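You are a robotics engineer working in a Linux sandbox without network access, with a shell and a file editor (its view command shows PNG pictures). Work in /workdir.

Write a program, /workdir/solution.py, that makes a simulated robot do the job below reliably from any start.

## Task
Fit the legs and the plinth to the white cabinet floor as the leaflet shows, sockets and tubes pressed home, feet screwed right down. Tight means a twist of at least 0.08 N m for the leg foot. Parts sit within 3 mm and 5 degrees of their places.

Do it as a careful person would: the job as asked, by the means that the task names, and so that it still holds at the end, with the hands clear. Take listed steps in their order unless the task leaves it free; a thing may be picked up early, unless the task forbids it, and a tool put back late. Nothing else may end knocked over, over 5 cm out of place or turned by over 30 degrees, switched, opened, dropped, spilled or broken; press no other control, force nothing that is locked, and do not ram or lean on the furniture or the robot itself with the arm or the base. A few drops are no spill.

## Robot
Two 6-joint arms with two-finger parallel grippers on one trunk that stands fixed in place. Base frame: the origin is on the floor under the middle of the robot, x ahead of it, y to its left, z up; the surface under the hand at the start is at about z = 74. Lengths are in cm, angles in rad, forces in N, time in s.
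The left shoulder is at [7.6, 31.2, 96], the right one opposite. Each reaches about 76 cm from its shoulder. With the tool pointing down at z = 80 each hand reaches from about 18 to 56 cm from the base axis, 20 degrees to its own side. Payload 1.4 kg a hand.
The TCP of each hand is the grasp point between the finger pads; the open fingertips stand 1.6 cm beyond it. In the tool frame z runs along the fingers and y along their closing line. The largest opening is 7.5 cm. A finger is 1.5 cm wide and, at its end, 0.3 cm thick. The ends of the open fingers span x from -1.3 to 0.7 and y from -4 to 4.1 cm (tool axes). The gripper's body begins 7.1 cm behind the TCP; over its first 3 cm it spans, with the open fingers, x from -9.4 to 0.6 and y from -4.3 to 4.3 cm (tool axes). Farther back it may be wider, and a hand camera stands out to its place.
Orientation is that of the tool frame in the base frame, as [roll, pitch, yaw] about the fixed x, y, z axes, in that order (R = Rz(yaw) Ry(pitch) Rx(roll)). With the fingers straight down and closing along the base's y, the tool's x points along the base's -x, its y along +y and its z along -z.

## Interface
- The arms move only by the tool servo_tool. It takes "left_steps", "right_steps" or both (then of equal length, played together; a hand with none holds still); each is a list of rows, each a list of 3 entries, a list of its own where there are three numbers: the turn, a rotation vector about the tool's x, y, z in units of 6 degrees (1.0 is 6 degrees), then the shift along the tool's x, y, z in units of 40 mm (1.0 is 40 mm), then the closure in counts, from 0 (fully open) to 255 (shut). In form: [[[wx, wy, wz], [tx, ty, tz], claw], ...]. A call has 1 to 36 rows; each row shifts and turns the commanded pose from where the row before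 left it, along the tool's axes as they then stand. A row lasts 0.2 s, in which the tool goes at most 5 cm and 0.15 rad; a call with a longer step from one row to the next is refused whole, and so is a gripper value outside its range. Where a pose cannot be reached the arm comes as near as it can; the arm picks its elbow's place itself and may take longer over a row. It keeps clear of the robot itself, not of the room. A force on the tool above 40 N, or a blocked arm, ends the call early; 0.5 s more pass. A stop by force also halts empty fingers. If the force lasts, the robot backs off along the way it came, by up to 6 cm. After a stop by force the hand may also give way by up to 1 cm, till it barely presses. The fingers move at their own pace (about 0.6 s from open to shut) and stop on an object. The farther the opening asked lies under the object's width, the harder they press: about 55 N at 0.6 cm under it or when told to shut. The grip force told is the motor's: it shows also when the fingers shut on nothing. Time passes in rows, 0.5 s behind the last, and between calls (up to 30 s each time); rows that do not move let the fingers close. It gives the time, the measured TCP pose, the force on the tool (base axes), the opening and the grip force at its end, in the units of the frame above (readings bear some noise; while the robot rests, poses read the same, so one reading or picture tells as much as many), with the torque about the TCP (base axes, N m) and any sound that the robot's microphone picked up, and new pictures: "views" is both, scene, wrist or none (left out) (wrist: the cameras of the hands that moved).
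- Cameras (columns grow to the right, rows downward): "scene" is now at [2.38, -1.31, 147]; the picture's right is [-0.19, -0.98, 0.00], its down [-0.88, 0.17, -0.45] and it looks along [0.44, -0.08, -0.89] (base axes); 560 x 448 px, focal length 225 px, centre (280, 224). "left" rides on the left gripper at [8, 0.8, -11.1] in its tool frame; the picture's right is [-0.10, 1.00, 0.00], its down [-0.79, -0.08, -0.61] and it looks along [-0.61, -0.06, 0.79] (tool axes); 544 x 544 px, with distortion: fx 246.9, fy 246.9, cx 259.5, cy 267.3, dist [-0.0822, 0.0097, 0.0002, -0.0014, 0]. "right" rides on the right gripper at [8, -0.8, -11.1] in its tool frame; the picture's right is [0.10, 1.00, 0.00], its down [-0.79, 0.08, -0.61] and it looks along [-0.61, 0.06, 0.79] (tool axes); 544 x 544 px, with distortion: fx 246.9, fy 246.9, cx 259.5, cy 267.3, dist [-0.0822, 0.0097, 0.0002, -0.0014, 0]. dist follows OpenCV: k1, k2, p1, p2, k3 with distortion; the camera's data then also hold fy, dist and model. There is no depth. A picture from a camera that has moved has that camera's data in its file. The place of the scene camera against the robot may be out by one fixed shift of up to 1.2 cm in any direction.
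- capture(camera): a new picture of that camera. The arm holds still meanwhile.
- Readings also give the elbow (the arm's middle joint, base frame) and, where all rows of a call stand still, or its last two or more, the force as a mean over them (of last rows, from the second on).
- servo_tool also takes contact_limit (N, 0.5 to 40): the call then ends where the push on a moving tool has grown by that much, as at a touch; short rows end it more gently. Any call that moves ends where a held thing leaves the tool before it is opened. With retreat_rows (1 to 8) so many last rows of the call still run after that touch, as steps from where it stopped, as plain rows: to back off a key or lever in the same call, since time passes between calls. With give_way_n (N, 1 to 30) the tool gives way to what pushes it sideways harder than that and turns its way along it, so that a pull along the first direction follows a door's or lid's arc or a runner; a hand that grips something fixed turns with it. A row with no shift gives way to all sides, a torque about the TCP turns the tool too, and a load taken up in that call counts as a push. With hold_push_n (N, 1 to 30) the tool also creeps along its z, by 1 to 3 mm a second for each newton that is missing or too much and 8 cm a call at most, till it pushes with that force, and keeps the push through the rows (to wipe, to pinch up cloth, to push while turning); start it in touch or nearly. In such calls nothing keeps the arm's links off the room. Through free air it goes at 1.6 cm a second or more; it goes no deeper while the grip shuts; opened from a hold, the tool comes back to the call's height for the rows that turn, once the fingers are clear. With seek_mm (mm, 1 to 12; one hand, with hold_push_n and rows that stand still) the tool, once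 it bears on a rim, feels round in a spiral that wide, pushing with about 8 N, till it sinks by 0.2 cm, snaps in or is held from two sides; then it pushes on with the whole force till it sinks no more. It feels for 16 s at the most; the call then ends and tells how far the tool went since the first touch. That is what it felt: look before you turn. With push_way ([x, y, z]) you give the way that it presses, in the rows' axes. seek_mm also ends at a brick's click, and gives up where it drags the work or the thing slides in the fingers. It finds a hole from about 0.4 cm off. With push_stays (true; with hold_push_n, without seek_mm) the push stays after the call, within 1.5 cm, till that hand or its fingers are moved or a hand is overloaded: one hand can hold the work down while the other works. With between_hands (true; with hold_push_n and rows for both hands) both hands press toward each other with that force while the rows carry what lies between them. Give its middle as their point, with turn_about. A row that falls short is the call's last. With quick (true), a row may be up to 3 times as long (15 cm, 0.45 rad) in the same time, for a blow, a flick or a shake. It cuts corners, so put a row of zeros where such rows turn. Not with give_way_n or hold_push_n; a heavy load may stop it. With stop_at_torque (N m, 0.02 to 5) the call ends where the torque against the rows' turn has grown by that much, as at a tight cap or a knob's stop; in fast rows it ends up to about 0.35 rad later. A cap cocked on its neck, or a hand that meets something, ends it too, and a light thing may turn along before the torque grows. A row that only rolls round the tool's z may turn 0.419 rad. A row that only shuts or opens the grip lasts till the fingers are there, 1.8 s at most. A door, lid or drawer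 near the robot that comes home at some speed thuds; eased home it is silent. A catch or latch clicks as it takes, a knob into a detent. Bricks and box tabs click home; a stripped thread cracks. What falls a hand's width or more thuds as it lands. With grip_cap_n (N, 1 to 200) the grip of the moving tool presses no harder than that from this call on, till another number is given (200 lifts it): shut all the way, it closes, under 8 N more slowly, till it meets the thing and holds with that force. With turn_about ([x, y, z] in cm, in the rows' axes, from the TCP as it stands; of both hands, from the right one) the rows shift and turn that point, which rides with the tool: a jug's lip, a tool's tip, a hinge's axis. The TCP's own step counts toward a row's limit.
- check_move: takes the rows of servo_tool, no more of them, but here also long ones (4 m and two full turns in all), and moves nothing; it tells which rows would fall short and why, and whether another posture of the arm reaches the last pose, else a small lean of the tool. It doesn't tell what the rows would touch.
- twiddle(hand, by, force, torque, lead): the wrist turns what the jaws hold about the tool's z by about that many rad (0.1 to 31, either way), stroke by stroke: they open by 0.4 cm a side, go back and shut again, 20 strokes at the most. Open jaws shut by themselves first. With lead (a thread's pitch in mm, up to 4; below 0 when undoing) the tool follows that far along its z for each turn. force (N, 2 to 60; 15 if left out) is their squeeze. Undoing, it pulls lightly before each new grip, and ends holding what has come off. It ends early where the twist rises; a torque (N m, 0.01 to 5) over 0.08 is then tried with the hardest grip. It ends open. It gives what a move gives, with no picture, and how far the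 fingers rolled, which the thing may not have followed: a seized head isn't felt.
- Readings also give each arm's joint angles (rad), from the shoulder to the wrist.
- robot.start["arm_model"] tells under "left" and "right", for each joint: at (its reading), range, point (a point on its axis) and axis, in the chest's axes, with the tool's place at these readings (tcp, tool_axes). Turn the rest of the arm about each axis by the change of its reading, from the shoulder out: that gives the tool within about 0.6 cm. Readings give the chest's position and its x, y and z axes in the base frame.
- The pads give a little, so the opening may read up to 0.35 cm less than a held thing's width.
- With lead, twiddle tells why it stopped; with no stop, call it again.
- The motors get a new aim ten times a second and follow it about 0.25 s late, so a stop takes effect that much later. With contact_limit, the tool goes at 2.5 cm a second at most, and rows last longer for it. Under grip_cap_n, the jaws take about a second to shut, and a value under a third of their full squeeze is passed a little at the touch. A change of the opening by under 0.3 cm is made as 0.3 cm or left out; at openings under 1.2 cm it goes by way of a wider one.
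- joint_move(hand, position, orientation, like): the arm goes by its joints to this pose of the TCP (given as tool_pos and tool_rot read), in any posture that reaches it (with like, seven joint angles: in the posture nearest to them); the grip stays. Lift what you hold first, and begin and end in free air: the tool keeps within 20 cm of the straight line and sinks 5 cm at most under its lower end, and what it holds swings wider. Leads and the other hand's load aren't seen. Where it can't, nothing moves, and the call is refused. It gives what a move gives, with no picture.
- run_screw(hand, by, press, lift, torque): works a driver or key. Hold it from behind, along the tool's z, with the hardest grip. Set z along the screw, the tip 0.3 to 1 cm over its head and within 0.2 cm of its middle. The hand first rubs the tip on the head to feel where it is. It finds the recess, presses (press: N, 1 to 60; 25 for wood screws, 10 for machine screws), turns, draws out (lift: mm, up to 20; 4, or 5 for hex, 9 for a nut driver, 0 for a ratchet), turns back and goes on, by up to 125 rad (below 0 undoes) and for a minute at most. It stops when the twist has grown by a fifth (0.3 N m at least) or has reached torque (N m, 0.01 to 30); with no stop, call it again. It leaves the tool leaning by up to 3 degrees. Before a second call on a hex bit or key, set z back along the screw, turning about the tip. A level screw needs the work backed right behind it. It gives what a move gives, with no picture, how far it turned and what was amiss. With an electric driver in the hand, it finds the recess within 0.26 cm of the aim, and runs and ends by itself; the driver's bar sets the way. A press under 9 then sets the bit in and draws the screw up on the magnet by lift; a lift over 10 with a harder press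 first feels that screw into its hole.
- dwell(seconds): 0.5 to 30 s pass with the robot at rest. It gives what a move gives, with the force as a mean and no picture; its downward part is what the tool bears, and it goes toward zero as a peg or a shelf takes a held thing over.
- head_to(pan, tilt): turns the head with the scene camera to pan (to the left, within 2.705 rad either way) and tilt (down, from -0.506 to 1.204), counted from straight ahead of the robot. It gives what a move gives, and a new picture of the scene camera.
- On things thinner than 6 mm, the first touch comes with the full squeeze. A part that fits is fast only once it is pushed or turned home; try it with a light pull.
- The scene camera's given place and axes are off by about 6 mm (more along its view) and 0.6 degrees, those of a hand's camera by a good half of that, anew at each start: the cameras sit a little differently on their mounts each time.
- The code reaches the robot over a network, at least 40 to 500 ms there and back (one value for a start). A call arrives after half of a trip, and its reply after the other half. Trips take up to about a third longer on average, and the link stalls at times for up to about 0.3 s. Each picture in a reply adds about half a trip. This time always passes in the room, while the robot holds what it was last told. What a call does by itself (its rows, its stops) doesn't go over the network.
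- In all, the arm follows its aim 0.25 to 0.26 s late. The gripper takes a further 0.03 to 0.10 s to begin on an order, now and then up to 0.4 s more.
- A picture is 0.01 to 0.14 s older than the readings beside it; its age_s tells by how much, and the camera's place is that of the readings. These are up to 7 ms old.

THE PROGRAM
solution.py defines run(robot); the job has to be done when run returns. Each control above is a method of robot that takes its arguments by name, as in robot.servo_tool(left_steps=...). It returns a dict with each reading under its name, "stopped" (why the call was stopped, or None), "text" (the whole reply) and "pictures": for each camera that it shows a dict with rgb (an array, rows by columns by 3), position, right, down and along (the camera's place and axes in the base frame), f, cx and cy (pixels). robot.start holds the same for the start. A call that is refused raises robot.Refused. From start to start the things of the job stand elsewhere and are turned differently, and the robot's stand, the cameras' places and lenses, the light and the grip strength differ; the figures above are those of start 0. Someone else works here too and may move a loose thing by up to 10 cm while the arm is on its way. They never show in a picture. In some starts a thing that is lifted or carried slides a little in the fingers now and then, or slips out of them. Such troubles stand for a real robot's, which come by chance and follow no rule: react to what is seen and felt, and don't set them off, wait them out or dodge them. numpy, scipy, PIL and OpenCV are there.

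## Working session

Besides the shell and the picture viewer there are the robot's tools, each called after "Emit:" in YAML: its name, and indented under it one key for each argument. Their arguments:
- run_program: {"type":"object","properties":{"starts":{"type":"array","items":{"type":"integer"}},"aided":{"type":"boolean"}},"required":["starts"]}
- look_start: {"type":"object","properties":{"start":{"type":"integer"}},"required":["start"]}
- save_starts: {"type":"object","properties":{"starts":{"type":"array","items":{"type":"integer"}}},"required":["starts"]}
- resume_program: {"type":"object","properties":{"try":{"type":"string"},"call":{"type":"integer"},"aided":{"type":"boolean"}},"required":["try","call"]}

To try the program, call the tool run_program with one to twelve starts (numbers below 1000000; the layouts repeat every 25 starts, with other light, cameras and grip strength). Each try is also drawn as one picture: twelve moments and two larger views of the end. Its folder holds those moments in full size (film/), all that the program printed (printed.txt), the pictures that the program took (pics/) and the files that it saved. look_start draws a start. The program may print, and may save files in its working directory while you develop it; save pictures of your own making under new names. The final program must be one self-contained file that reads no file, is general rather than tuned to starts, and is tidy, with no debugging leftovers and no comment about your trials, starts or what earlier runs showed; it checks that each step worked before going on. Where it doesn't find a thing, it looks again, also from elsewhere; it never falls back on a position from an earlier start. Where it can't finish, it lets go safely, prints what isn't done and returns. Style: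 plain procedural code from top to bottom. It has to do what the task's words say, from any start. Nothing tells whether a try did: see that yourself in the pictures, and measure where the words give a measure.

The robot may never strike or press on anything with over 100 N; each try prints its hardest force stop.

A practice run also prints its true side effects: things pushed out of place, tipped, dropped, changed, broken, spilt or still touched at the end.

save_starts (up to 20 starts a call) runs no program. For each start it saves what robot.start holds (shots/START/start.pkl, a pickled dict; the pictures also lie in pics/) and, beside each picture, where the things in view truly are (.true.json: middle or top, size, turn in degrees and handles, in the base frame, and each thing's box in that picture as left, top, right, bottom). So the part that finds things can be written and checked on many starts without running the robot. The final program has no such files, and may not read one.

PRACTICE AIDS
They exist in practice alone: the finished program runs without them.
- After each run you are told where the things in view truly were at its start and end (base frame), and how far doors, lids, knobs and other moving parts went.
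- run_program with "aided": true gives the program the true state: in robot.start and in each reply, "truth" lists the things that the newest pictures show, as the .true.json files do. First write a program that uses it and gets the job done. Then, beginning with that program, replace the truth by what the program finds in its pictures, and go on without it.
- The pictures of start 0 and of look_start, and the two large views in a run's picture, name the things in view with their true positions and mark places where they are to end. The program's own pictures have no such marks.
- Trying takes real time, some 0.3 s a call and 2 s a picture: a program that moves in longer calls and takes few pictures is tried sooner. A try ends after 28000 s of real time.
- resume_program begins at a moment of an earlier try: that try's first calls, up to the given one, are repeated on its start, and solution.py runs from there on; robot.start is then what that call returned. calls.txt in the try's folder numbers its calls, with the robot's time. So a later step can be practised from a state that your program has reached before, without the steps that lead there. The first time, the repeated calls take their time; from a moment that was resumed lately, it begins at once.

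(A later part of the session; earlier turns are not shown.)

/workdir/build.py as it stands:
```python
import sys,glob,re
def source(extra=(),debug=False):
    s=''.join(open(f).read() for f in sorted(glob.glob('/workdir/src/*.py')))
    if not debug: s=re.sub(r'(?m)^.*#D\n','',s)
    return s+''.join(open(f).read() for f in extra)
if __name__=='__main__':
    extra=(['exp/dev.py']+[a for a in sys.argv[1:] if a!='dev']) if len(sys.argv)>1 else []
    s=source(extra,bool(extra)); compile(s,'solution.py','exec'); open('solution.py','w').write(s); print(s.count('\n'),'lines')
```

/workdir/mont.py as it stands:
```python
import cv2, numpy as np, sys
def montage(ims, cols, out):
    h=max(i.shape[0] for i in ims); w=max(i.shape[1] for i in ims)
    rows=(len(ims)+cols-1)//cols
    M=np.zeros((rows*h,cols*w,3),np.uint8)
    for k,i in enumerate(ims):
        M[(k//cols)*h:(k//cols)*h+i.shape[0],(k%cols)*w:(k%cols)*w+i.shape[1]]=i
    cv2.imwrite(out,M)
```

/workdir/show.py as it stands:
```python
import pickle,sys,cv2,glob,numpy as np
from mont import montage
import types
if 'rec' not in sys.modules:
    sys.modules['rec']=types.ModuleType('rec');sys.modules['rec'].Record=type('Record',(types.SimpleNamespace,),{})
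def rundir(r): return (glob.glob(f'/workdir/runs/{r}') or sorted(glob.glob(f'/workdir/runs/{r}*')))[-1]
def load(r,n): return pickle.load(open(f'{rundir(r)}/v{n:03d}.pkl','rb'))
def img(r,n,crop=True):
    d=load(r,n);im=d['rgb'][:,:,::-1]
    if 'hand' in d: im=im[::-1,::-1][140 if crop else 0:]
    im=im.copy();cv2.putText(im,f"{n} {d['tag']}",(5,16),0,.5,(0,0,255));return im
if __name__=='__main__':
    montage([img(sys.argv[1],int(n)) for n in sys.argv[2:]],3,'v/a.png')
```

Emit:
run_program:
  starts: [160,161,162,163,164,165,166,167,168,169]

```text
start 160: the program ran to its end; ended at 2101 s after 770 calls; force stops 0; side effects: none; picture: runs/057_start160/film.png
truly, at the start (base frame, cm): plinth clip middle [44.0, -47.9, 75.7], turned -18.0 degrees; plinth clip middle [47.7, -33.3, 75.7], turned -8.0 degrees; plinth board middle [39.0, -40.6, 78.9], turned -180.0 degrees; leg socket middle [31.0, 22.8, 75.6], turned -96.0 degrees; leg tube middle [54.5, 25.9, 75.6], turned -113.0 degrees; leg foot middle [28.1, -49.6, 75.7], turned -59.0 degrees; leg socket middle [31.8, 37.1, 75.6], turned -142.0 degrees; leg tube middle [47.8, 24.5, 78.2], turned -80.0 degrees; leg foot middle [62.9, -16.0, 75.7], turned 160.0 degrees; leg socket middle [39.7, 23.7, 75.6], turned -67.0 degrees; leg tube middle [63.2, 41.0, 75.6], turned 159.0 degrees; leg foot middle [50.6, -24.9, 75.7], turned 115.0 degrees; leg socket middle [48.0, 37.4, 75.6], turned 138.0 degrees; leg tube middle [54.2, 51.8, 75.6], turned -155.0 degrees; leg foot middle [21.4, -10.7, 75.7], turned -75.0 degrees; cabinet floor middle [39.5, 1.0, 74.9], turned -90.0 degrees
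truly, at the end (base frame, cm): plinth clip middle [45.3, 11.5, 79.7], turned -90.0 degrees; plinth clip middle [45.4, -9.6, 79.7], turned -90.0 degrees; plinth board middle [48.5, 0.9, 80.7], turned -90.0 degrees; leg socket middle [44.7, 11.5, 76.5], turned -90.0 degrees; leg tube middle [44.7, 11.5, 80.4], turned -131.0 degrees; leg foot middle [44.7, 11.5, 84.2], turned -6.0 degrees; leg socket middle [44.7, -9.5, 76.5], turned 90.0 degrees; leg tube middle [44.7, -9.5, 80.4], turned -129.0 degrees; leg foot middle [31.0, -9.5, 84.2], turned 156.0 degrees; leg socket middle [31.0, 11.5, 76.5], turned -90.0 degrees; leg tube middle [30.9, 11.5, 80.4], turned -30.0 degrees; leg foot middle [44.7, -9.5, 84.2], turned -158.0 degrees; leg socket middle [31.0, -9.5, 76.5], turned 90.0 degrees; leg tube middle [31.0, -9.5, 80.4], turned -60.0 degrees; leg foot middle [30.9, 11.5, 84.2], turned 179.0 degrees; white swatch middle [27.0, -91.0, 74.9], turned -86.0 degrees
Setback with leg foot 4: the leg foot is not where it was
All parts are fitted.

start 161: the program ran to its end; ended at 2277 s after 813 calls; force stops 0; side effects: none; picture: runs/057_start161/film.png
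truly, at the start (base frame, cm): plinth clip middle [56.5, -36.4, 75.7], turned 70.0 degrees; plinth clip middle [32.0, -29.4, 75.7], turned 28.0 degrees; plinth board middle [49.0, -45.6, 78.9], turned -180.0 degrees; leg socket middle [39.9, 25.9, 75.6], turned -52.0 degrees; leg tube middle [77.6, 21.1, 75.6], turned -9.0 degrees; leg foot middle [45.4, -28.6, 76.5], turned -90.0 degrees; leg socket middle [43.3, 42.8, 75.6], turned -140.0 degrees; leg tube middle [62.9, 21.1, 75.6], turned 125.0 degrees; leg foot middle [32.0, -38.2, 75.7], turned 61.0 degrees; leg socket middle [44.9, 16.4, 75.6], turned 16.0 degrees; leg tube middle [63.1, 31.3, 75.6], turned 113.0 degrees; leg foot middle [29.3, -12.4, 75.7], turned 157.0 degrees; leg socket middle [52.8, 35.4, 75.6], turned 112.0 degrees; leg tube middle [67.0, 42.3, 75.6], turned 148.0 degrees; leg foot middle [32.0, -21.6, 75.7], turned -76.0 degrees
truly, at the end (base frame, cm): plinth clip middle [55.3, 6.5, 79.7], turned -90.0 degrees; plinth clip middle [55.3, -14.5, 79.7], turned -90.0 degrees; plinth board middle [58.5, -3.9, 80.7], turned -90.0 degrees; leg socket middle [41.0, 6.5, 76.5], turned -90.0 degrees; leg tube middle [41.0, 6.5, 80.4], turned -135.0 degrees; leg foot middle [41.0, 6.5, 84.2], turned 162.0 degrees; leg socket middle [54.7, 6.5, 76.5], turned 0.0 degrees; leg tube middle [54.7, -14.5, 80.4], turned 88.0 degrees; leg foot middle [41.0, -14.5, 84.2], turned -46.0 degrees; leg socket middle [54.7, -14.5, 76.4], turned 0.0 degrees; leg tube middle [41.0, -14.5, 80.4], turned 34.0 degrees; leg foot middle [54.7, -14.5, 84.1], turned 161.0 degrees; leg socket middle [41.0, -14.5, 76.5], turned 0.0 degrees; leg tube middle [54.7, 6.5, 80.4], turned -170.0 degrees; leg foot middle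 [54.7, 6.5, 84.2], turned -50.0 degrees
Setback with leg tube 3: the leg tube is not where it was
All parts are fitted.

start 162: the program ran to its end; ended at 1879 s after 668 calls; force stops 0; side effects: none; picture: runs/057_start162/film.png
truly, at the start (base frame, cm): plinth clip middle [24.0, -69.2, 75.7], turned -102.0 degrees; plinth clip middle [53.8, -50.0, 75.7], turned -2.0 degrees; plinth board middle [39.0, -60.6, 78.9], turned -180.0 degrees; leg socket middle [23.7, 10.1, 75.6], turned 55.0 degrees; leg tube middle [49.9, 6.0, 75.6], turned -160.0 degrees; leg foot middle [45.1, -39.1, 75.7], turned 79.0 degrees; leg socket middle [27.2, 27.0, 75.6], turned -30.0 degrees; leg tube middle [51.0, 14.0, 75.6], turned 13.0 degrees; leg foot middle [50.9, -67.3, 75.7], turned 171.0 degrees; leg socket middle [37.7, 4.6, 75.6], turned -177.0 degrees; leg tube middle [60.4, 22.8, 75.6], turned -167.0 degrees; leg foot middle [32.9, -38.5, 75.7], turned -140.0 degrees; leg socket middle [43.8, 24.1, 75.6], turned 106.0 degrees; leg tube middle [46.0, 32.4, 75.6], turned 24.0 degrees; leg foot middle [22.4, -24.5, 75.7], turned 86.0 degrees; cabinet floor middle [39.5, -19.0, 74.9], turned -90.0 degrees
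truly, at the end (base frame, cm): plinth clip middle [45.4, -29.5, 79.7], turned -90.0 degrees; plinth clip middle [45.4, -8.5, 79.7], turned -90.0 degrees; plinth board middle [48.6, -18.9, 80.7], turned -90.0 degrees; leg socket middle [44.7, -8.5, 76.5], turned 0.0 degrees; leg tube middle [31.0, -29.5, 80.4], turned -129.0 degrees; leg foot middle [44.7, -29.5, 84.2], turned 166.0 degrees; leg socket middle [31.0, -29.5, 76.5], turned 180.0 degrees; leg tube middle [44.7, -29.5, 80.4], turned -105.0 degrees; leg foot middle [31.0, -29.6, 84.2], turned 99.0 degrees; leg socket middle [44.7, -29.5, 76.5], turned 0.0 degrees; leg tube middle [31.0, -8.5, 80.4], turned 36.0 degrees; leg foot middle [31.0, -8.5, 84.2], turned -106.0 degrees; leg socket middle [31.0, -8.5, 76.5], turned 90.0 degrees; leg tube middle [44.7, -8.5, 80.4], turned 75.0 degrees; leg foot middle [44.7, -8.5, 84.2], turned -144.0 degrees
All parts are fitted.

start 163: the program ran to its end; ended at 1930 s after 713 calls; force stops 0; side effects: none; picture: runs/057_start163/film.png
truly, at the start (base frame, cm): plinth clip middle [48.2, -39.0, 75.7], turned 35.0 degrees; plinth clip middle [55.7, -47.3, 75.7], turned -112.0 degrees; plinth board middle [39.0, -55.6, 78.9], turned -180.0 degrees; leg socket middle [23.8, 8.8, 75.6], turned -20.0 degrees; leg tube middle [48.2, 9.6, 75.6], turned 174.0 degrees; leg foot middle [21.7, -28.6, 75.7], turned 171.0 degrees; leg socket middle [29.7, 33.1, 75.6], turned -32.0 degrees; leg tube middle [49.9, 14.9, 78.2], turned -95.0 degrees; leg foot middle [41.3, -46.2, 75.7], turned 19.0 degrees; leg socket middle [37.4, 11.4, 75.6], turned -160.0 degrees; leg tube middle [44.9, 21.5, 75.6], turned 18.0 degrees; leg foot middle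 [21.3, -35.4, 75.7], turned -160.0 degrees; leg socket middle [28.8, 20.9, 75.6], turned 151.0 degrees; leg tube middle [52.6, 34.3, 75.6], turned 60.0 degrees; leg foot middle [25.3, -62.3, 75.7], turned 9.0 degrees; cabinet floor middle [39.5, -14.0, 74.9], turned -90.0 degrees
truly, at the end (base frame, cm): plinth clip middle [45.2, -3.6, 79.7], turned -90.0 degrees; plinth clip middle [45.4, -24.6, 79.7], turned -89.0 degrees; plinth board middle [48.5, -14.2, 80.7], turned -89.0 degrees; leg socket middle [30.9, -24.5, 76.5], turned 90.0 degrees; leg tube middle [30.9, -3.5, 80.4], turned -114.0 degrees; leg foot middle [30.9, -24.6, 84.2], turned 124.0 degrees; leg socket middle [31.0, -3.5, 76.5], turned -90.0 degrees; leg tube middle [44.6, -24.5, 80.4], turned -87.0 degrees; leg foot middle [44.7, -3.5, 84.1], turned 15.0 degrees; leg socket middle [44.6, -24.5, 76.4], turned 180.0 degrees; leg tube middle [44.7, -3.5, 80.4], turned -150.0 degrees; leg foot middle [30.9, -3.5, 84.2], turned 30.0 degrees; leg socket middle [44.7, -3.5, 76.4], turned -90.0 degrees; leg tube middle [30.9, -24.6, 80.4], turned 89.0 degrees; leg foot middle [44.6, -24.5, 84.1], turned 9.0 degrees
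All parts are fitted.

start 164: the program ran to its end; ended at 2400 s after 838 calls; force stops 0; side effects: none; picture: runs/057_start164/film.png
truly, at the start (base frame, cm): plinth clip middle [67.8, -16.4, 75.7], turned -8.0 degrees; plinth clip middle [55.4, -46.7, 75.7], turned 28.0 degrees; plinth board middle [49.0, -55.6, 78.9], turned -180.0 degrees; leg socket middle [33.3, 10.6, 75.6], turned 25.0 degrees; leg tube middle [53.0, 8.0, 75.6], turned -180.0 degrees; leg foot middle [63.3, -36.7, 75.7], turned 1.0 degrees; leg socket middle [39.7, 24.7, 75.6], turned 112.0 degrees; leg tube middle [57.6, 16.3, 78.2], turned -94.0 degrees; leg socket middle [42.7, 6.5, 75.6], turned -170.0 degrees; leg tube middle [64.6, 10.6, 75.6], turned -174.0 degrees; leg foot middle [31.4, -24.6, 75.7], turned 48.0 degrees; leg socket middle [51.8, 24.6, 75.6], turned 33.0 degrees; leg tube middle [64.0, 22.1, 75.6], turned -71.0 degrees; leg foot middle [66.5, -46.8, 75.7], turned -14.0 degrees; cabinet floor middle [49.5, -14.0, 74.9], turned -90.0 degrees
truly, at the end (base frame, cm): plinth clip middle [55.3, -24.6, 79.7], turned -90.0 degrees; plinth clip middle [55.4, -3.6, 79.7], turned -90.0 degrees; plinth board middle [58.5, -14.2, 80.7], turned -90.0 degrees; leg socket middle [54.6, -24.6, 76.4], turned 0.0 degrees; leg tube middle [40.9, -24.6, 80.4], turned -115.0 degrees; leg foot middle [54.7, -3.6, 84.2], turned 16.0 degrees; leg socket middle [40.9, -24.5, 76.5], turned 90.0 degrees; leg tube middle [54.6, -24.6, 80.4], turned -111.0 degrees; leg foot middle [40.9, -24.6, 84.2], turned -95.0 degrees; leg socket middle [54.7, -3.6, 76.5], turned 180.0 degrees; leg tube middle [41.0, -3.5, 80.4], turned -171.0 degrees; leg foot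 middle [54.6, -24.6, 84.1], turned -65.0 degrees; leg socket middle [41.0, -3.5, 76.4], turned 0.0 degrees; leg tube middle [54.7, -3.6, 80.4], turned 134.0 degrees; leg foot middle [41.0, -3.5, 84.1], turned -21.0 degrees
Setback with leg tube 1: the leg tube has not gone home
Setback with leg tube 1: the leg tube has not gone home
Setback with plinth board 1: a move was stopped in row 6 (right hand): the held thing left the tool; the commanded pose is now the measured one
All parts are fitted.

start 165: the program ran to its end; ended at 1943 s after 674 calls; force stops 0; side effects: none; picture: runs/057_start165/film.png
truly, at the start (base frame, cm): plinth clip middle [61.6, 1.6, 75.7], turned 169.0 degrees; plinth clip middle [54.1, -38.3, 75.7], turned 153.0 degrees; plinth board middle [44.0, -45.6, 78.9], turned -180.0 degrees; leg socket middle [33.6, 17.4, 75.6], turned -51.0 degrees; leg tube middle [50.8, 17.0, 75.6], turned 100.0 degrees; leg foot middle [48.9, -25.4, 75.7], turned 21.0 degrees; leg socket middle [35.5, 41.5, 75.6], turned 98.0 degrees; leg tube middle [63.3, 19.8, 78.2], turned -84.0 degrees; leg foot middle [60.0, -25.8, 75.7], turned -126.0 degrees; leg socket middle [42.3, 21.4, 75.6], turned -89.0 degrees; leg tube middle [63.0, 33.9, 75.6], turned -153.0 degrees; leg foot middle [27.1, -29.5, 75.7], turned -67.0 degrees; leg socket middle [37.8, 29.7, 75.6], turned -5.0 degrees; leg tube middle [51.8, 29.0, 75.6], turned 158.0 degrees; leg foot middle [46.1, -39.0, 75.7], turned -79.0 degrees; cabinet floor middle [44.5, -4.0, 74.9], turned -90.0 degrees
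truly, at the end (base frame, cm): plinth clip middle [50.4, 6.4, 79.7], turned -90.0 degrees; plinth clip middle [50.4, -14.6, 79.7], turned -90.0 degrees; plinth board middle [53.5, -4.1, 80.7], turned -90.0 degrees; leg socket middle [49.6, -14.6, 76.4], turned -90.0 degrees; leg tube middle [49.7, 6.4, 80.4], turned -145.0 degrees; leg foot middle [49.6, -14.6, 84.1], turned -119.0 degrees; leg socket middle [49.7, 6.4, 76.4], turned -90.0 degrees; leg tube middle [49.6, -14.6, 80.4], turned -119.0 degrees; leg foot middle [49.7, 6.4, 84.1], turned -92.0 degrees; leg socket middle [36.0, 6.5, 76.4], turned -90.0 degrees; leg tube middle [36.0, 6.5, 80.4], turned -63.0 degrees; leg foot middle [36.0, 6.5, 84.1], turned 166.0 degrees; leg socket middle [35.9, -14.5, 76.5], turned -90.0 degrees; leg tube middle [35.9, -14.6, 80.4], turned -100.0 degrees; leg foot middle [35.9, -14.6, 84.2], turned -76.0 degrees
Setback with leg tube 3: the leg tube does not sit on its seat
Setback with leg foot 4: something is in the way of the fingers
All parts are fitted.

start 166: the program ran to its end; ended at 2246 s after 834 calls; force stops 0; side effects: none; picture: runs/057_start166/film.png
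truly, at the start (base frame, cm): plinth clip middle [57.7, -36.9, 75.7], turned 148.0 degrees; plinth clip middle [77.2, -39.4, 75.7], turned -82.0 degrees; plinth board middle [54.0, -55.6, 78.9], turned -180.0 degrees; leg socket middle [42.4, 10.3, 75.6], turned 149.0 degrees; leg tube middle [69.7, 7.6, 75.6], turned -18.0 degrees; leg foot middle [50.4, -38.6, 76.5], turned -90.0 degrees; leg socket middle [40.5, 22.5, 75.6], turned -159.0 degrees; leg tube middle [72.3, 21.2, 75.6], turned 78.0 degrees; leg foot middle [36.0, -12.4, 75.7], turned -106.0 degrees; leg socket middle [57.6, 6.9, 75.6], turned -120.0 degrees; leg tube middle [54.7, 19.5, 75.6], turned -167.0 degrees; leg foot middle [36.5, -35.5, 75.7], turned -171.0 degrees; leg socket middle [49.4, 27.5, 75.6], turned 176.0 degrees; leg tube middle [55.8, 32.4, 75.6], turned 113.0 degrees; leg foot middle [56.0, -48.1, 75.7], turned 108.0 degrees
truly, at the end (base frame, cm): plinth clip middle [60.3, -24.5, 79.7], turned -90.0 degrees; plinth clip middle [60.3, -3.5, 79.7], turned -90.0 degrees; plinth board middle [63.5, -14.0, 80.7], turned -90.0 degrees; leg socket middle [59.7, -24.5, 76.4], turned 90.0 degrees; leg tube middle [46.0, -24.5, 80.4], turned -93.0 degrees; leg foot middle [46.0, -3.4, 84.2], turned -75.0 degrees; leg socket middle [46.0, -24.5, 76.4], turned 180.0 degrees; leg tube middle [46.0, -3.4, 80.4], turned -94.0 degrees; leg foot middle [59.7, -3.5, 84.1], turned -79.0 degrees; leg socket middle [46.0, -3.4, 76.5], turned 180.0 degrees; leg tube middle [59.7, -3.5, 80.4], turned 146.0 degrees; leg foot middle [46.0, -24.5, 84.1], turned 91.0 degrees; leg socket middle [59.7, -3.5, 76.4], turned 90.0 degrees; leg tube middle [59.7, -24.5, 80.4], turned 127.0 degrees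; leg foot middle [59.7, -24.5, 84.1], turned 120.0 degrees
Setback with leg tube 3: the leg tube does not sit on its seat
All parts are fitted.

start 167: the program ran to its end; ended at 1955 s after 713 calls; force stops 0; side effects: none; picture: runs/057_start167/film.png
truly, at the start (base frame, cm): plinth clip middle [57.5, -40.6, 75.7], turned 138.0 degrees; plinth clip middle [69.1, -44.3, 75.7], turned -8.0 degrees; plinth board middle [49.0, -55.6, 78.9], turned -180.0 degrees; leg socket middle [39.3, 12.8, 75.6], turned -26.0 degrees; leg tube middle [59.8, 8.3, 75.6], turned 160.0 degrees; leg foot middle [31.6, -23.8, 75.7], turned 142.0 degrees; leg socket middle [34.4, 23.8, 75.6], turned 131.0 degrees; leg tube middle [68.7, 13.4, 78.2], turned -77.0 degrees; leg foot middle [51.5, -40.3, 75.7], turned 139.0 degrees; leg socket middle [48.7, 7.9, 75.6], turned -59.0 degrees; leg tube middle [65.9, 27.2, 75.6], turned 76.0 degrees; leg foot middle [39.8, -66.2, 75.7], turned -2.0 degrees; leg socket middle [56.5, 29.2, 75.6], turned -108.0 degrees; leg tube middle [43.0, 42.0, 75.6], turned -6.0 degrees; leg foot middle [31.3, -36.7, 75.7], turned -21.0 degrees; cabinet floor middle [49.5, -14.0, 74.9], turned -90.0 degrees
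truly, at the end (base frame, cm): plinth clip middle [55.2, -24.5, 79.7], turned -91.0 degrees; plinth clip middle [55.4, -3.5, 79.7], turned -91.0 degrees; plinth board middle [58.5, -14.1, 80.7], turned -91.0 degrees; leg socket middle [54.6, -24.5, 76.4], turned -90.0 degrees; leg tube middle [41.0, -3.5, 80.4], turned -88.0 degrees; leg foot middle [54.6, -24.5, 84.1], turned 49.0 degrees; leg socket middle [40.9, -24.5, 76.5], turned 90.0 degrees; leg tube middle [54.6, -24.5, 80.4], turned 16.0 degrees; leg foot middle [41.0, -3.5, 84.2], turned 133.0 degrees; leg socket middle [54.7, -3.5, 76.5], turned -90.0 degrees; leg tube middle [54.7, -3.5, 80.4], turned 162.0 degrees; leg foot middle [54.7, -3.5, 84.2], turned 8.0 degrees; leg socket middle [41.0, -3.5, 76.5], turned 0.0 degrees; leg tube middle [40.9, -24.5, 80.4], turned 114.0 degrees; leg foot middle [40.9, -24.5, 84.2], turned -33.0 degrees
Setback with plinth board 1: a move was stopped in row 6 (right hand): the held thing left the tool; the commanded pose is now the measured one
All parts are fitted.

start 168: the program ran to its end; ended at 1983 s after 749 calls; force stops 0; side effects: none; picture: runs/057_start168/film.png
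truly, at the start (base frame, cm): plinth clip middle [31.6, -7.7, 75.7], turned 80.0 degrees; plinth clip middle [70.2, -33.7, 75.7], turned -145.0 degrees; plinth board middle [49.0, -40.6, 78.9], turned -180.0 degrees; leg socket middle [37.6, 25.8, 75.6], turned 21.0 degrees; leg tube middle [55.5, 21.4, 75.6], turned 115.0 degrees; leg foot middle [58.3, -23.3, 75.7], turned -155.0 degrees; leg socket middle [36.9, 38.8, 75.6], turned 39.0 degrees; leg tube middle [61.9, 29.1, 75.6], turned -173.0 degrees; leg foot middle [70.8, -22.2, 75.7], turned 10.0 degrees; leg socket middle [46.9, 28.0, 75.6], turned -93.0 degrees; leg tube middle [50.5, 43.6, 75.6], turned 163.0 degrees; leg foot middle [31.2, -15.4, 75.7], turned -20.0 degrees; leg socket middle [48.2, 36.1, 75.6], turned -90.0 degrees; leg tube middle [65.2, 50.9, 75.6], turned 55.0 degrees; leg foot middle [31.3, -34.3, 75.7], turned -84.0 degrees; cabinet floor middle [49.5, 1.0, 74.9], turned -90.0 degrees
truly, at the end (base frame, cm): plinth clip middle [55.4, -9.6, 79.7], turned -90.0 degrees; plinth clip middle [55.4, 11.4, 79.7], turned -90.0 degrees; plinth board middle [58.6, 0.9, 80.7], turned -90.0 degrees; leg socket middle [41.0, 11.5, 76.5], turned 0.0 degrees; leg tube middle [41.0, -9.5, 80.4], turned -89.0 degrees; leg foot middle [54.7, -9.5, 84.1], turned -114.0 degrees; leg socket middle [41.0, -9.5, 76.4], turned -90.0 degrees; leg tube middle [41.0, 11.5, 80.4], turned 165.0 degrees; leg foot middle [41.0, 11.5, 84.2], turned -2.0 degrees; leg socket middle [54.7, -9.5, 76.4], turned 180.0 degrees; leg tube middle [54.7, -9.5, 80.4], turned 115.0 degrees; leg foot middle [54.7, 11.5, 84.2], turned -16.0 degrees; leg socket middle [54.7, 11.5, 76.5], turned -90.0 degrees; leg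 tube middle [54.7, 11.5, 80.4], turned 90.0 degrees; leg foot middle [41.0, -9.5, 84.1], turned -76.0 degrees; white swatch middle [37.0, -91.0, 74.9], turned -86.0 degrees
All parts are fitted.

start 169: the program ran to its end; ended at 2361 s after 915 calls; force stops 0; side effects: none; picture: runs/057_start169/film.png
truly, at the start (base frame, cm): plinth clip middle [65.6, -37.7, 75.7], turned 1.0 degrees; plinth clip middle [79.5, -37.9, 75.7], turned 46.0 degrees; plinth board middle [54.0, -55.6, 78.9], turned -180.0 degrees; leg socket middle [40.3, 10.9, 75.6], turned -122.0 degrees; leg tube middle [69.9, 6.6, 75.6], turned 141.0 degrees; leg foot middle [51.3, -32.8, 75.7], turned -2.0 degrees; leg socket middle [42.3, 30.2, 75.6], turned -156.0 degrees; leg tube middle [62.0, 16.6, 78.2], turned -90.0 degrees; leg foot middle [34.0, -12.1, 75.7], turned -115.0 degrees; leg socket middle [53.5, 9.1, 75.6], turned 66.0 degrees; leg tube middle [61.1, 28.9, 75.6], turned -79.0 degrees; leg foot middle [34.3, -32.6, 75.7], turned 134.0 degrees; leg socket middle [53.4, 21.4, 75.6], turned 69.0 degrees; leg tube middle [80.5, 28.1, 75.6], turned 48.0 degrees; leg foot middle [35.2, -44.8, 75.7], turned 90.0 degrees
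truly, at the end (base frame, cm): plinth clip middle [60.2, -24.5, 79.7], turned -90.0 degrees; plinth clip middle [60.4, -3.5, 79.8], turned -90.0 degrees; plinth board middle [63.5, -14.1, 80.7], turned -90.0 degrees; leg socket middle [59.7, -24.5, 76.4], turned 180.0 degrees; leg tube middle [46.0, -24.5, 80.4], turned -95.0 degrees; leg foot middle [46.0, -3.5, 84.2], turned 0.0 degrees; leg socket middle [59.7, -3.5, 76.5], turned 90.0 degrees; leg tube middle [59.7, -24.5, 80.4], turned -86.0 degrees; leg foot middle [46.0, -24.5, 84.1], turned -37.0 degrees; leg socket middle [46.0, -24.5, 76.4], turned 0.0 degrees; leg tube middle [59.7, -3.5, 80.4], turned -170.0 degrees; leg foot middle [59.7, -3.5, 84.2], turned 141.0 degrees; leg socket middle [46.0, -3.5, 76.5], turned 180.0 degrees; leg tube middle [46.0, -3.5, 80.4], turned -92.0 degrees; leg foot middle [59.6, -24.5, 84.1], turned 102.0 degrees
Setback with leg socket 1: the leg socket is not where it was
All parts are fitted.
```

```bash
cd /workdir && cmp solution.py solution_057.py && echo "solution.py = 057 build"; ls runs/057_start164 runs/057_start164/film; cat off.py; for s in 164 167; do echo == $s; cat runs/057_start$s/printed.txt; grep -n -i "left the tool\|thud\|crack\|pop" runs/057_start$s/calls.txt | cut -c1-260 | head; done
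```

```text
solution.py = 057 build
runs/057_start164:
calls.txt
film
film.png
pics
printed.txt
solution.py

runs/057_start164/film:
00_0s.png
01_41s.png
02_98s.png
03_236s.png
04_370s.png
05_578s.png
06_797s.png
07_984s.png
08_1228s.png
09_1689s.png
10_2078s.png
11_2400s.png
import build,pickle,json,time,sys,glob
from show import load,rundir,img,montage
import builtins
exec(build.source(['exp/dev.py'],True));print=builtins.print
job.bench=[];job.leeway=0.4;np.set_printoptions(precision=2,suppress=True,linewidth=200)
def getview(r,n,state=True):
    d=load(r,n);K=d['lens'];v=make_view(dict(rgb=d['rgb'],f=K[0,0],cx=K[0,2],cy=K[1,2],dist=d['dist']),d['pose']);v.d=d;v.n=n
    if state:
        vars(job).update(d['job']);DEV.F=d['F'];DEV.truth=d['truth'];rekind()
        for t in DEV.truth: DEV.all[t['name'], tuple(t['centre'])] = t
    if 'hand' in d: v.arm=[a for a in d['job']['arms'] if a.name==d['hand']][0];v.tool=d['tool'];v.holes=d['holes'];v.share=v.chi=0;'mask_hand' in globals() and mask_hand(v)
    return v
def zoom(v,c,half=3.5,N=400,gamma=.7):
    o=spot(v.pose);z=unit(np.array(c,float)-o);x=unit(np.cross(z,Z+1e-3*X));y=np.cross(z,x)
    w=SimpleNamespace(pose=frame(x,y,z,o),dist=np.zeros(5));f=N/2/half*norm(c-o);w.lens=np.array([[f,0,N/2],[0,f,N/2],[0,0,1]])
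    g=(np.arange(N)-N/2)/f;P=o+10*(z+g[None,:,None]*x+g[:,None,None]*y)
    im=cv2.remap(v.rgb,project(v,P).astype(np.float32),None,cv2.INTER_CUBIC);lo,hi=np.percentile(im,[.5,99.9])
    w.im=np.ascontiguousarray((np.clip((im-lo*.9)/(hi-lo*.9),0,1)**gamma*255).astype(np.uint8)[:,:,::-1]);return w
def dots(w,P,col=(0,0,255)):
    for u in project(w,np.array(P,float).reshape(-1,3)): cv2.circle(w.im,tuple((np.clip(u,-1e4,1e4)*16).astype(int).tolist()),12,col,-1,cv2.LINE_AA,4)
def ortho(v,z,x0,x1,y0,y1,ppc,grid=5):
    xs=np.arange(x1,x0,-1/ppc);ys=np.arange(y1,y0,-1/ppc)
    im=sample(v.rgb,project(v,plane_grid(xs,ys,z)));im=np.ascontiguousarray(((im/255).clip(0,1)**.75*255).astype(np.uint8)[:,:,::-1])
    for x in np.arange(np.ceil(x0/grid)*grid,x1,grid):
        cv2.putText(im,'%g'%x,(0,int((x1-x)*ppc)+4),0,.35,(255,0,0))
        for y in np.arange(np.ceil(y0/grid)*grid,y1,grid): cv2.circle(im,(int(round((y1-y)*ppc)),int(round((x1-x)*ppc))),1,(0,0,255),-1)
    for y in np.arange(np.ceil(y0/grid)*grid,y1,grid): cv2.putText(im,'%g'%y,(int((y1-y)*ppc)-10,10),0,.35,(255,0,0))
    return im

def draw(w,kind,T,col=(0,0,255)): dots(w,apply(T,outline(kind,spot(inv(T),spot(w.pose)))[:,:3]),col)

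def gettrace(r):
    f=open(rundir(r)+'/trace.pk','rb');L=[]
    while True:
        try: L.append(SimpleNamespace(**pickle.load(f)))
        except EOFError: return L

def alltraces(pat):
    for d in sorted(glob.glob(f'/workdir/runs/{pat}/trace.pk')):
        f=open(d,'rb');T=[]
        while True:
            try: T.append(SimpleNamespace(**pickle.load(f)))
            except Exception: break
        yield d.split('/')[-2],T

def desync(t):
    J=joint_rates(t.motor); tau=-(np.array(t.force)@J[:3]/100+np.array(t.moment)@J[3:])
    return t.commands[-1]-t.motor-tau/STIFFNESS
== 164
Setback with leg tube 1: the leg tube has not gone home
Setback with leg tube 1: the leg tube has not gone home
Setback with plinth board 1: a move was stopped in row 6 (right hand): the held thing left the tool; the commanded pose is now the measured one
All parts are fitted.
== 167
Setback with plinth board 1: a move was stopped in row 6 (right hand): the held thing left the tool; the commanded pose is now the measured one
All parts are fitted.
```

View /workdir/runs/057_start164/film.png

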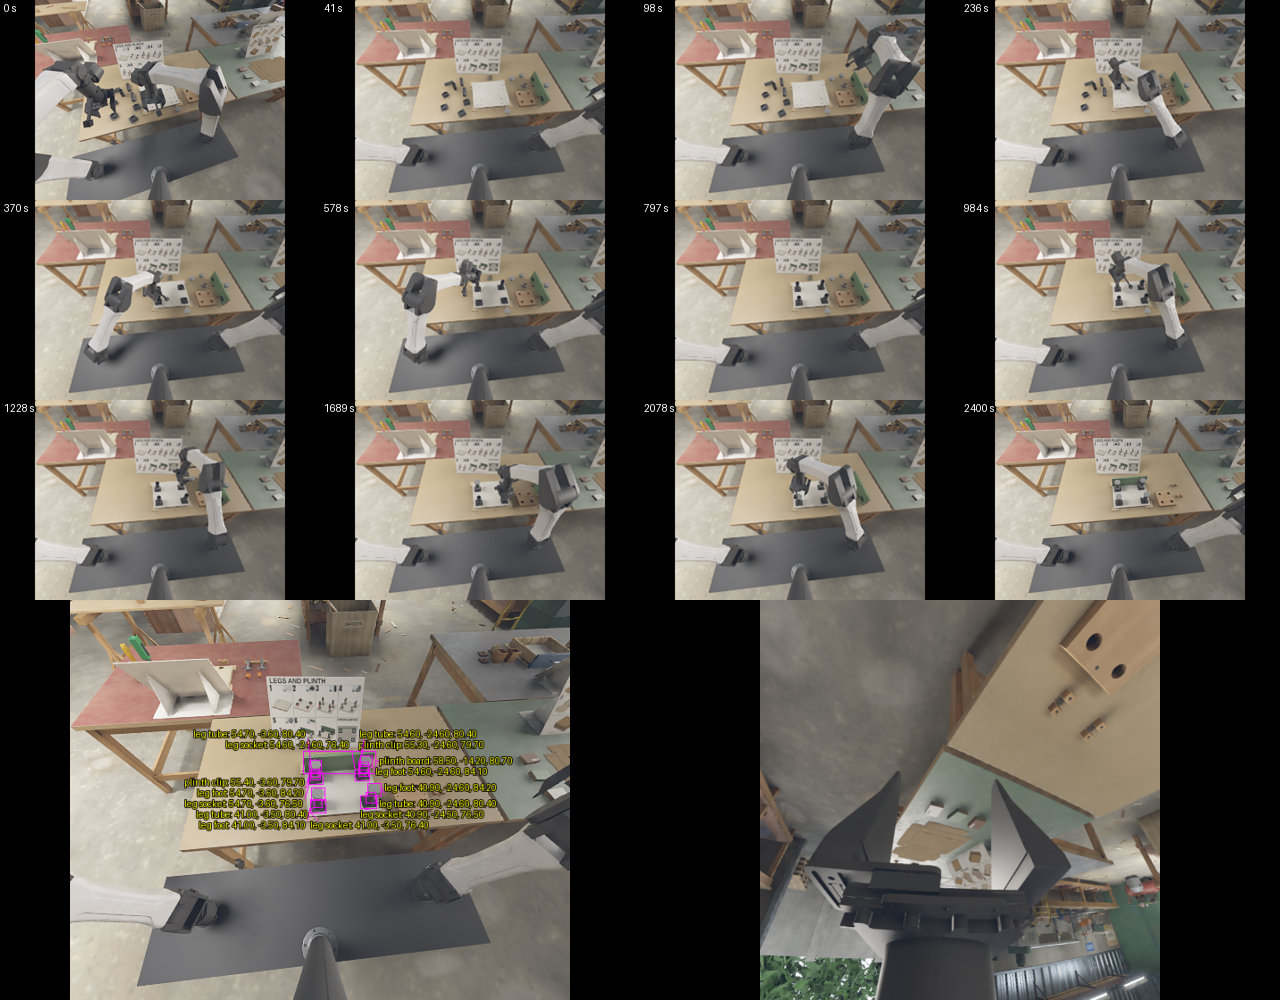

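View /workdir/runs/057_start167/film.png

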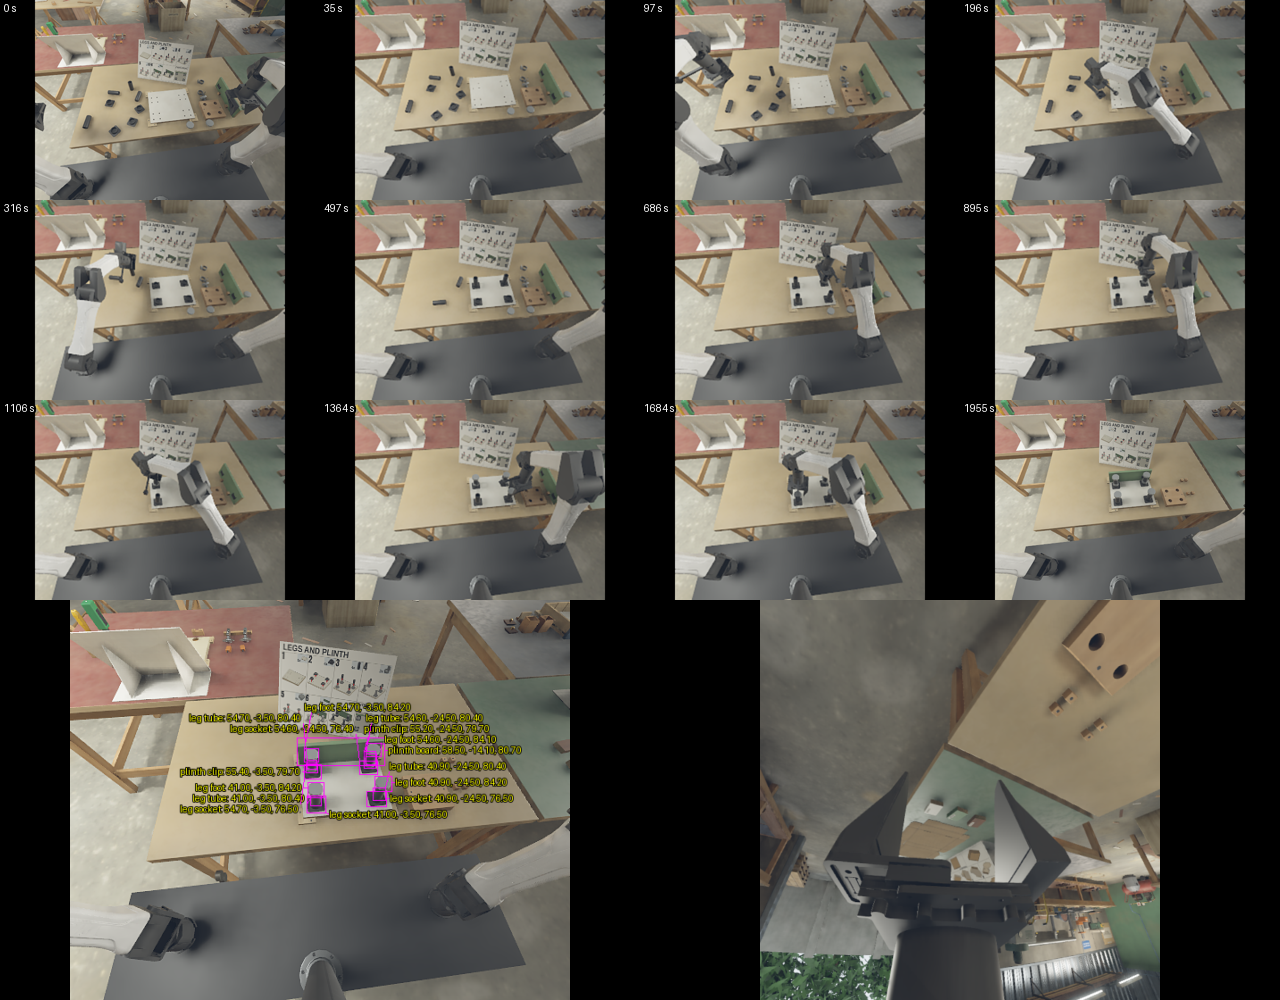

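```bash
cd /workdir && head -3 runs/057_start164/calls.txt | cut -c1-300; for s in 164 167; do echo == $s; grep -n -i "stop" runs/057_start$s/calls.txt | cut -c1-200 | tail -5; tail -75 runs/057_start$s/calls.txt | cut -c1-110 | head -60; ls runs/057_start$s/pics | grep png | tail -22 | tr '\n' ' '; done; cat pm.py
```

```text
1 3.9 s servo_tool
2 9.0 s servo_tool
3 10.4 s head_to
== 164
764 2161.8 s servo_tool
765 2163.3 s joint_move
766 2165.7 s servo_tool
767 2167.1 s joint_move
768 2171.8 s servo_tool
769 2173.6 s joint_move
770 2178.5 s servo_tool
771 2182.9 s servo_tool
772 2184.7 s servo_tool
773 2186.8 s servo_tool
774 2188.8 s servo_tool
775 2189.9 s joint_move
776 2197.1 s servo_tool
777 2200.8 s servo_tool
778 2202.7 s servo_tool
779 2204.6 s servo_tool
780 2207.0 s servo_tool
781 2208.9 s joint_move
782 2217.0 s servo_tool
783 2218.4 s joint_move
784 2222.1 s servo_tool
785 2224.4 s joint_move
786 2229.9 s servo_tool
787 2233.0 s servo_tool
788 2234.8 s servo_tool
789 2239.0 s servo_tool
790 2240.4 s servo_tool
791 2242.6 s servo_tool
792 2245.1 s servo_tool
793 2246.1 s joint_move
794 2254.1 s servo_tool
795 2255.4 s joint_move
796 2262.1 s servo_tool
797 2264.6 s joint_move
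798 2269.3 s servo_tool
799 2277.5 s servo_tool
800 2278.6 s joint_move
801 2286.6 s servo_tool
802 2288.6 s joint_move
803 2295.5 s servo_tool
804 2296.7 s joint_move
805 2302.9 s servo_tool
806 2304.0 s servo_tool
807 2305.4 s servo_tool
808 2309.4 s servo_tool
809 2311.4 s servo_tool
810 2314.6 s servo_tool
811 2316.5 s servo_tool
812 2319.8 s servo_tool
813 2325.6 s servo_tool
814 2331.2 s servo_tool
815 2336.1 s servo_tool
816 2339.0 s servo_tool
817 2341.2 s servo_tool
818 2343.9 s servo_tool
819 2346.6 s servo_tool
820 2348.9 s servo_tool
821 2351.0 s servo_tool
822 2352.6 s servo_tool
823 2355.3 s servo_tool
867_left.png 872_left.png 873_right.png 878_left.png 878_right.png 879_left.png 879_right.png 880_left.png 880_right.png 881_left.png 881_right.png 884_left.png 884_right.png 886_left.png 886_right.png 889_left.png 889_right.png 893_right.png 896_right.png 900_right.png 902_right.png 904_right.png == 167
639 1740.9 s capture
640 1742.6 s joint_move
641 1745.8 s servo_tool
642 1746.9 s joint_move
643 1750.3 s servo_tool
644 1751.4 s joint_move
645 1755.2 s servo_tool
646 1757.3 s servo_tool
647 1758.6 s servo_tool
648 1760.1 s joint_move
649 1763.3 s servo_tool
650 1764.5 s joint_move
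651 1768.9 s servo_tool
652 1770.0 s joint_move
653 1773.8 s servo_tool
654 1775.4 s joint_move
655 1780.5 s servo_tool
656 1784.3 s servo_tool
657 1786.0 s servo_tool
658 1787.6 s servo_tool
659 1789.4 s servo_tool
660 1790.3 s joint_move
661 1796.8 s servo_tool
662 1800.4 s servo_tool
663 1802.1 s servo_tool
664 1803.5 s servo_tool
665 1805.8 s servo_tool
666 1807.3 s joint_move
667 1815.2 s servo_tool
668 1817.7 s servo_tool
669 1818.7 s joint_move
670 1824.2 s servo_tool
671 1826.4 s joint_move
672 1831.5 s servo_tool
673 1838.6 s servo_tool
674 1839.4 s joint_move
675 1845.8 s servo_tool
676 1847.6 s joint_move
677 1853.1 s servo_tool
678 1854.0 s joint_move
679 1860.0 s servo_tool
680 1860.8 s servo_tool
681 1861.9 s servo_tool
682 1865.5 s servo_tool
683 1867.2 s servo_tool
684 1870.2 s servo_tool
685 1871.9 s servo_tool
686 1874.3 s servo_tool
687 1879.7 s servo_tool
688 1884.8 s servo_tool
689 1889.3 s servo_tool
690 1892.1 s servo_tool
691 1894.0 s servo_tool
692 1896.6 s servo_tool
693 1899.0 s servo_tool
694 1901.1 s servo_tool
695 1902.8 s servo_tool
696 1904.2 s servo_tool
697 1906.6 s servo_tool
698 1909.2 s servo_tool
736_left.png 741_left.png 742_right.png 747_left.png 747_right.png 748_left.png 748_right.png 749_left.png 749_right.png 750_left.png 750_right.png 753_left.png 753_right.png 755_left.png 755_right.png 758_left.png 758_right.png 762_right.png 764_right.png 768_right.png 770_right.png 774_left.png import sys,cv2,glob
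from mont import montage
run=sys.argv[1]; size=int(sys.argv[2]); cols=int(sys.argv[3]); ims=[]
for n in sys.argv[4:]:
    for f in sorted(glob.glob(f'runs/{run}/pics/{n}*.png')):
        im=cv2.imread(f); im=cv2.resize(im,(size,size*im.shape[0]//im.shape[1]),interpolation=cv2.INTER_AREA)
        cv2.putText(im,f.split('/')[-1][:-4],(4,16),0,0.5,(0,255,255),1); ims.append(im)
montage(ims,cols,'v/a.png')
```

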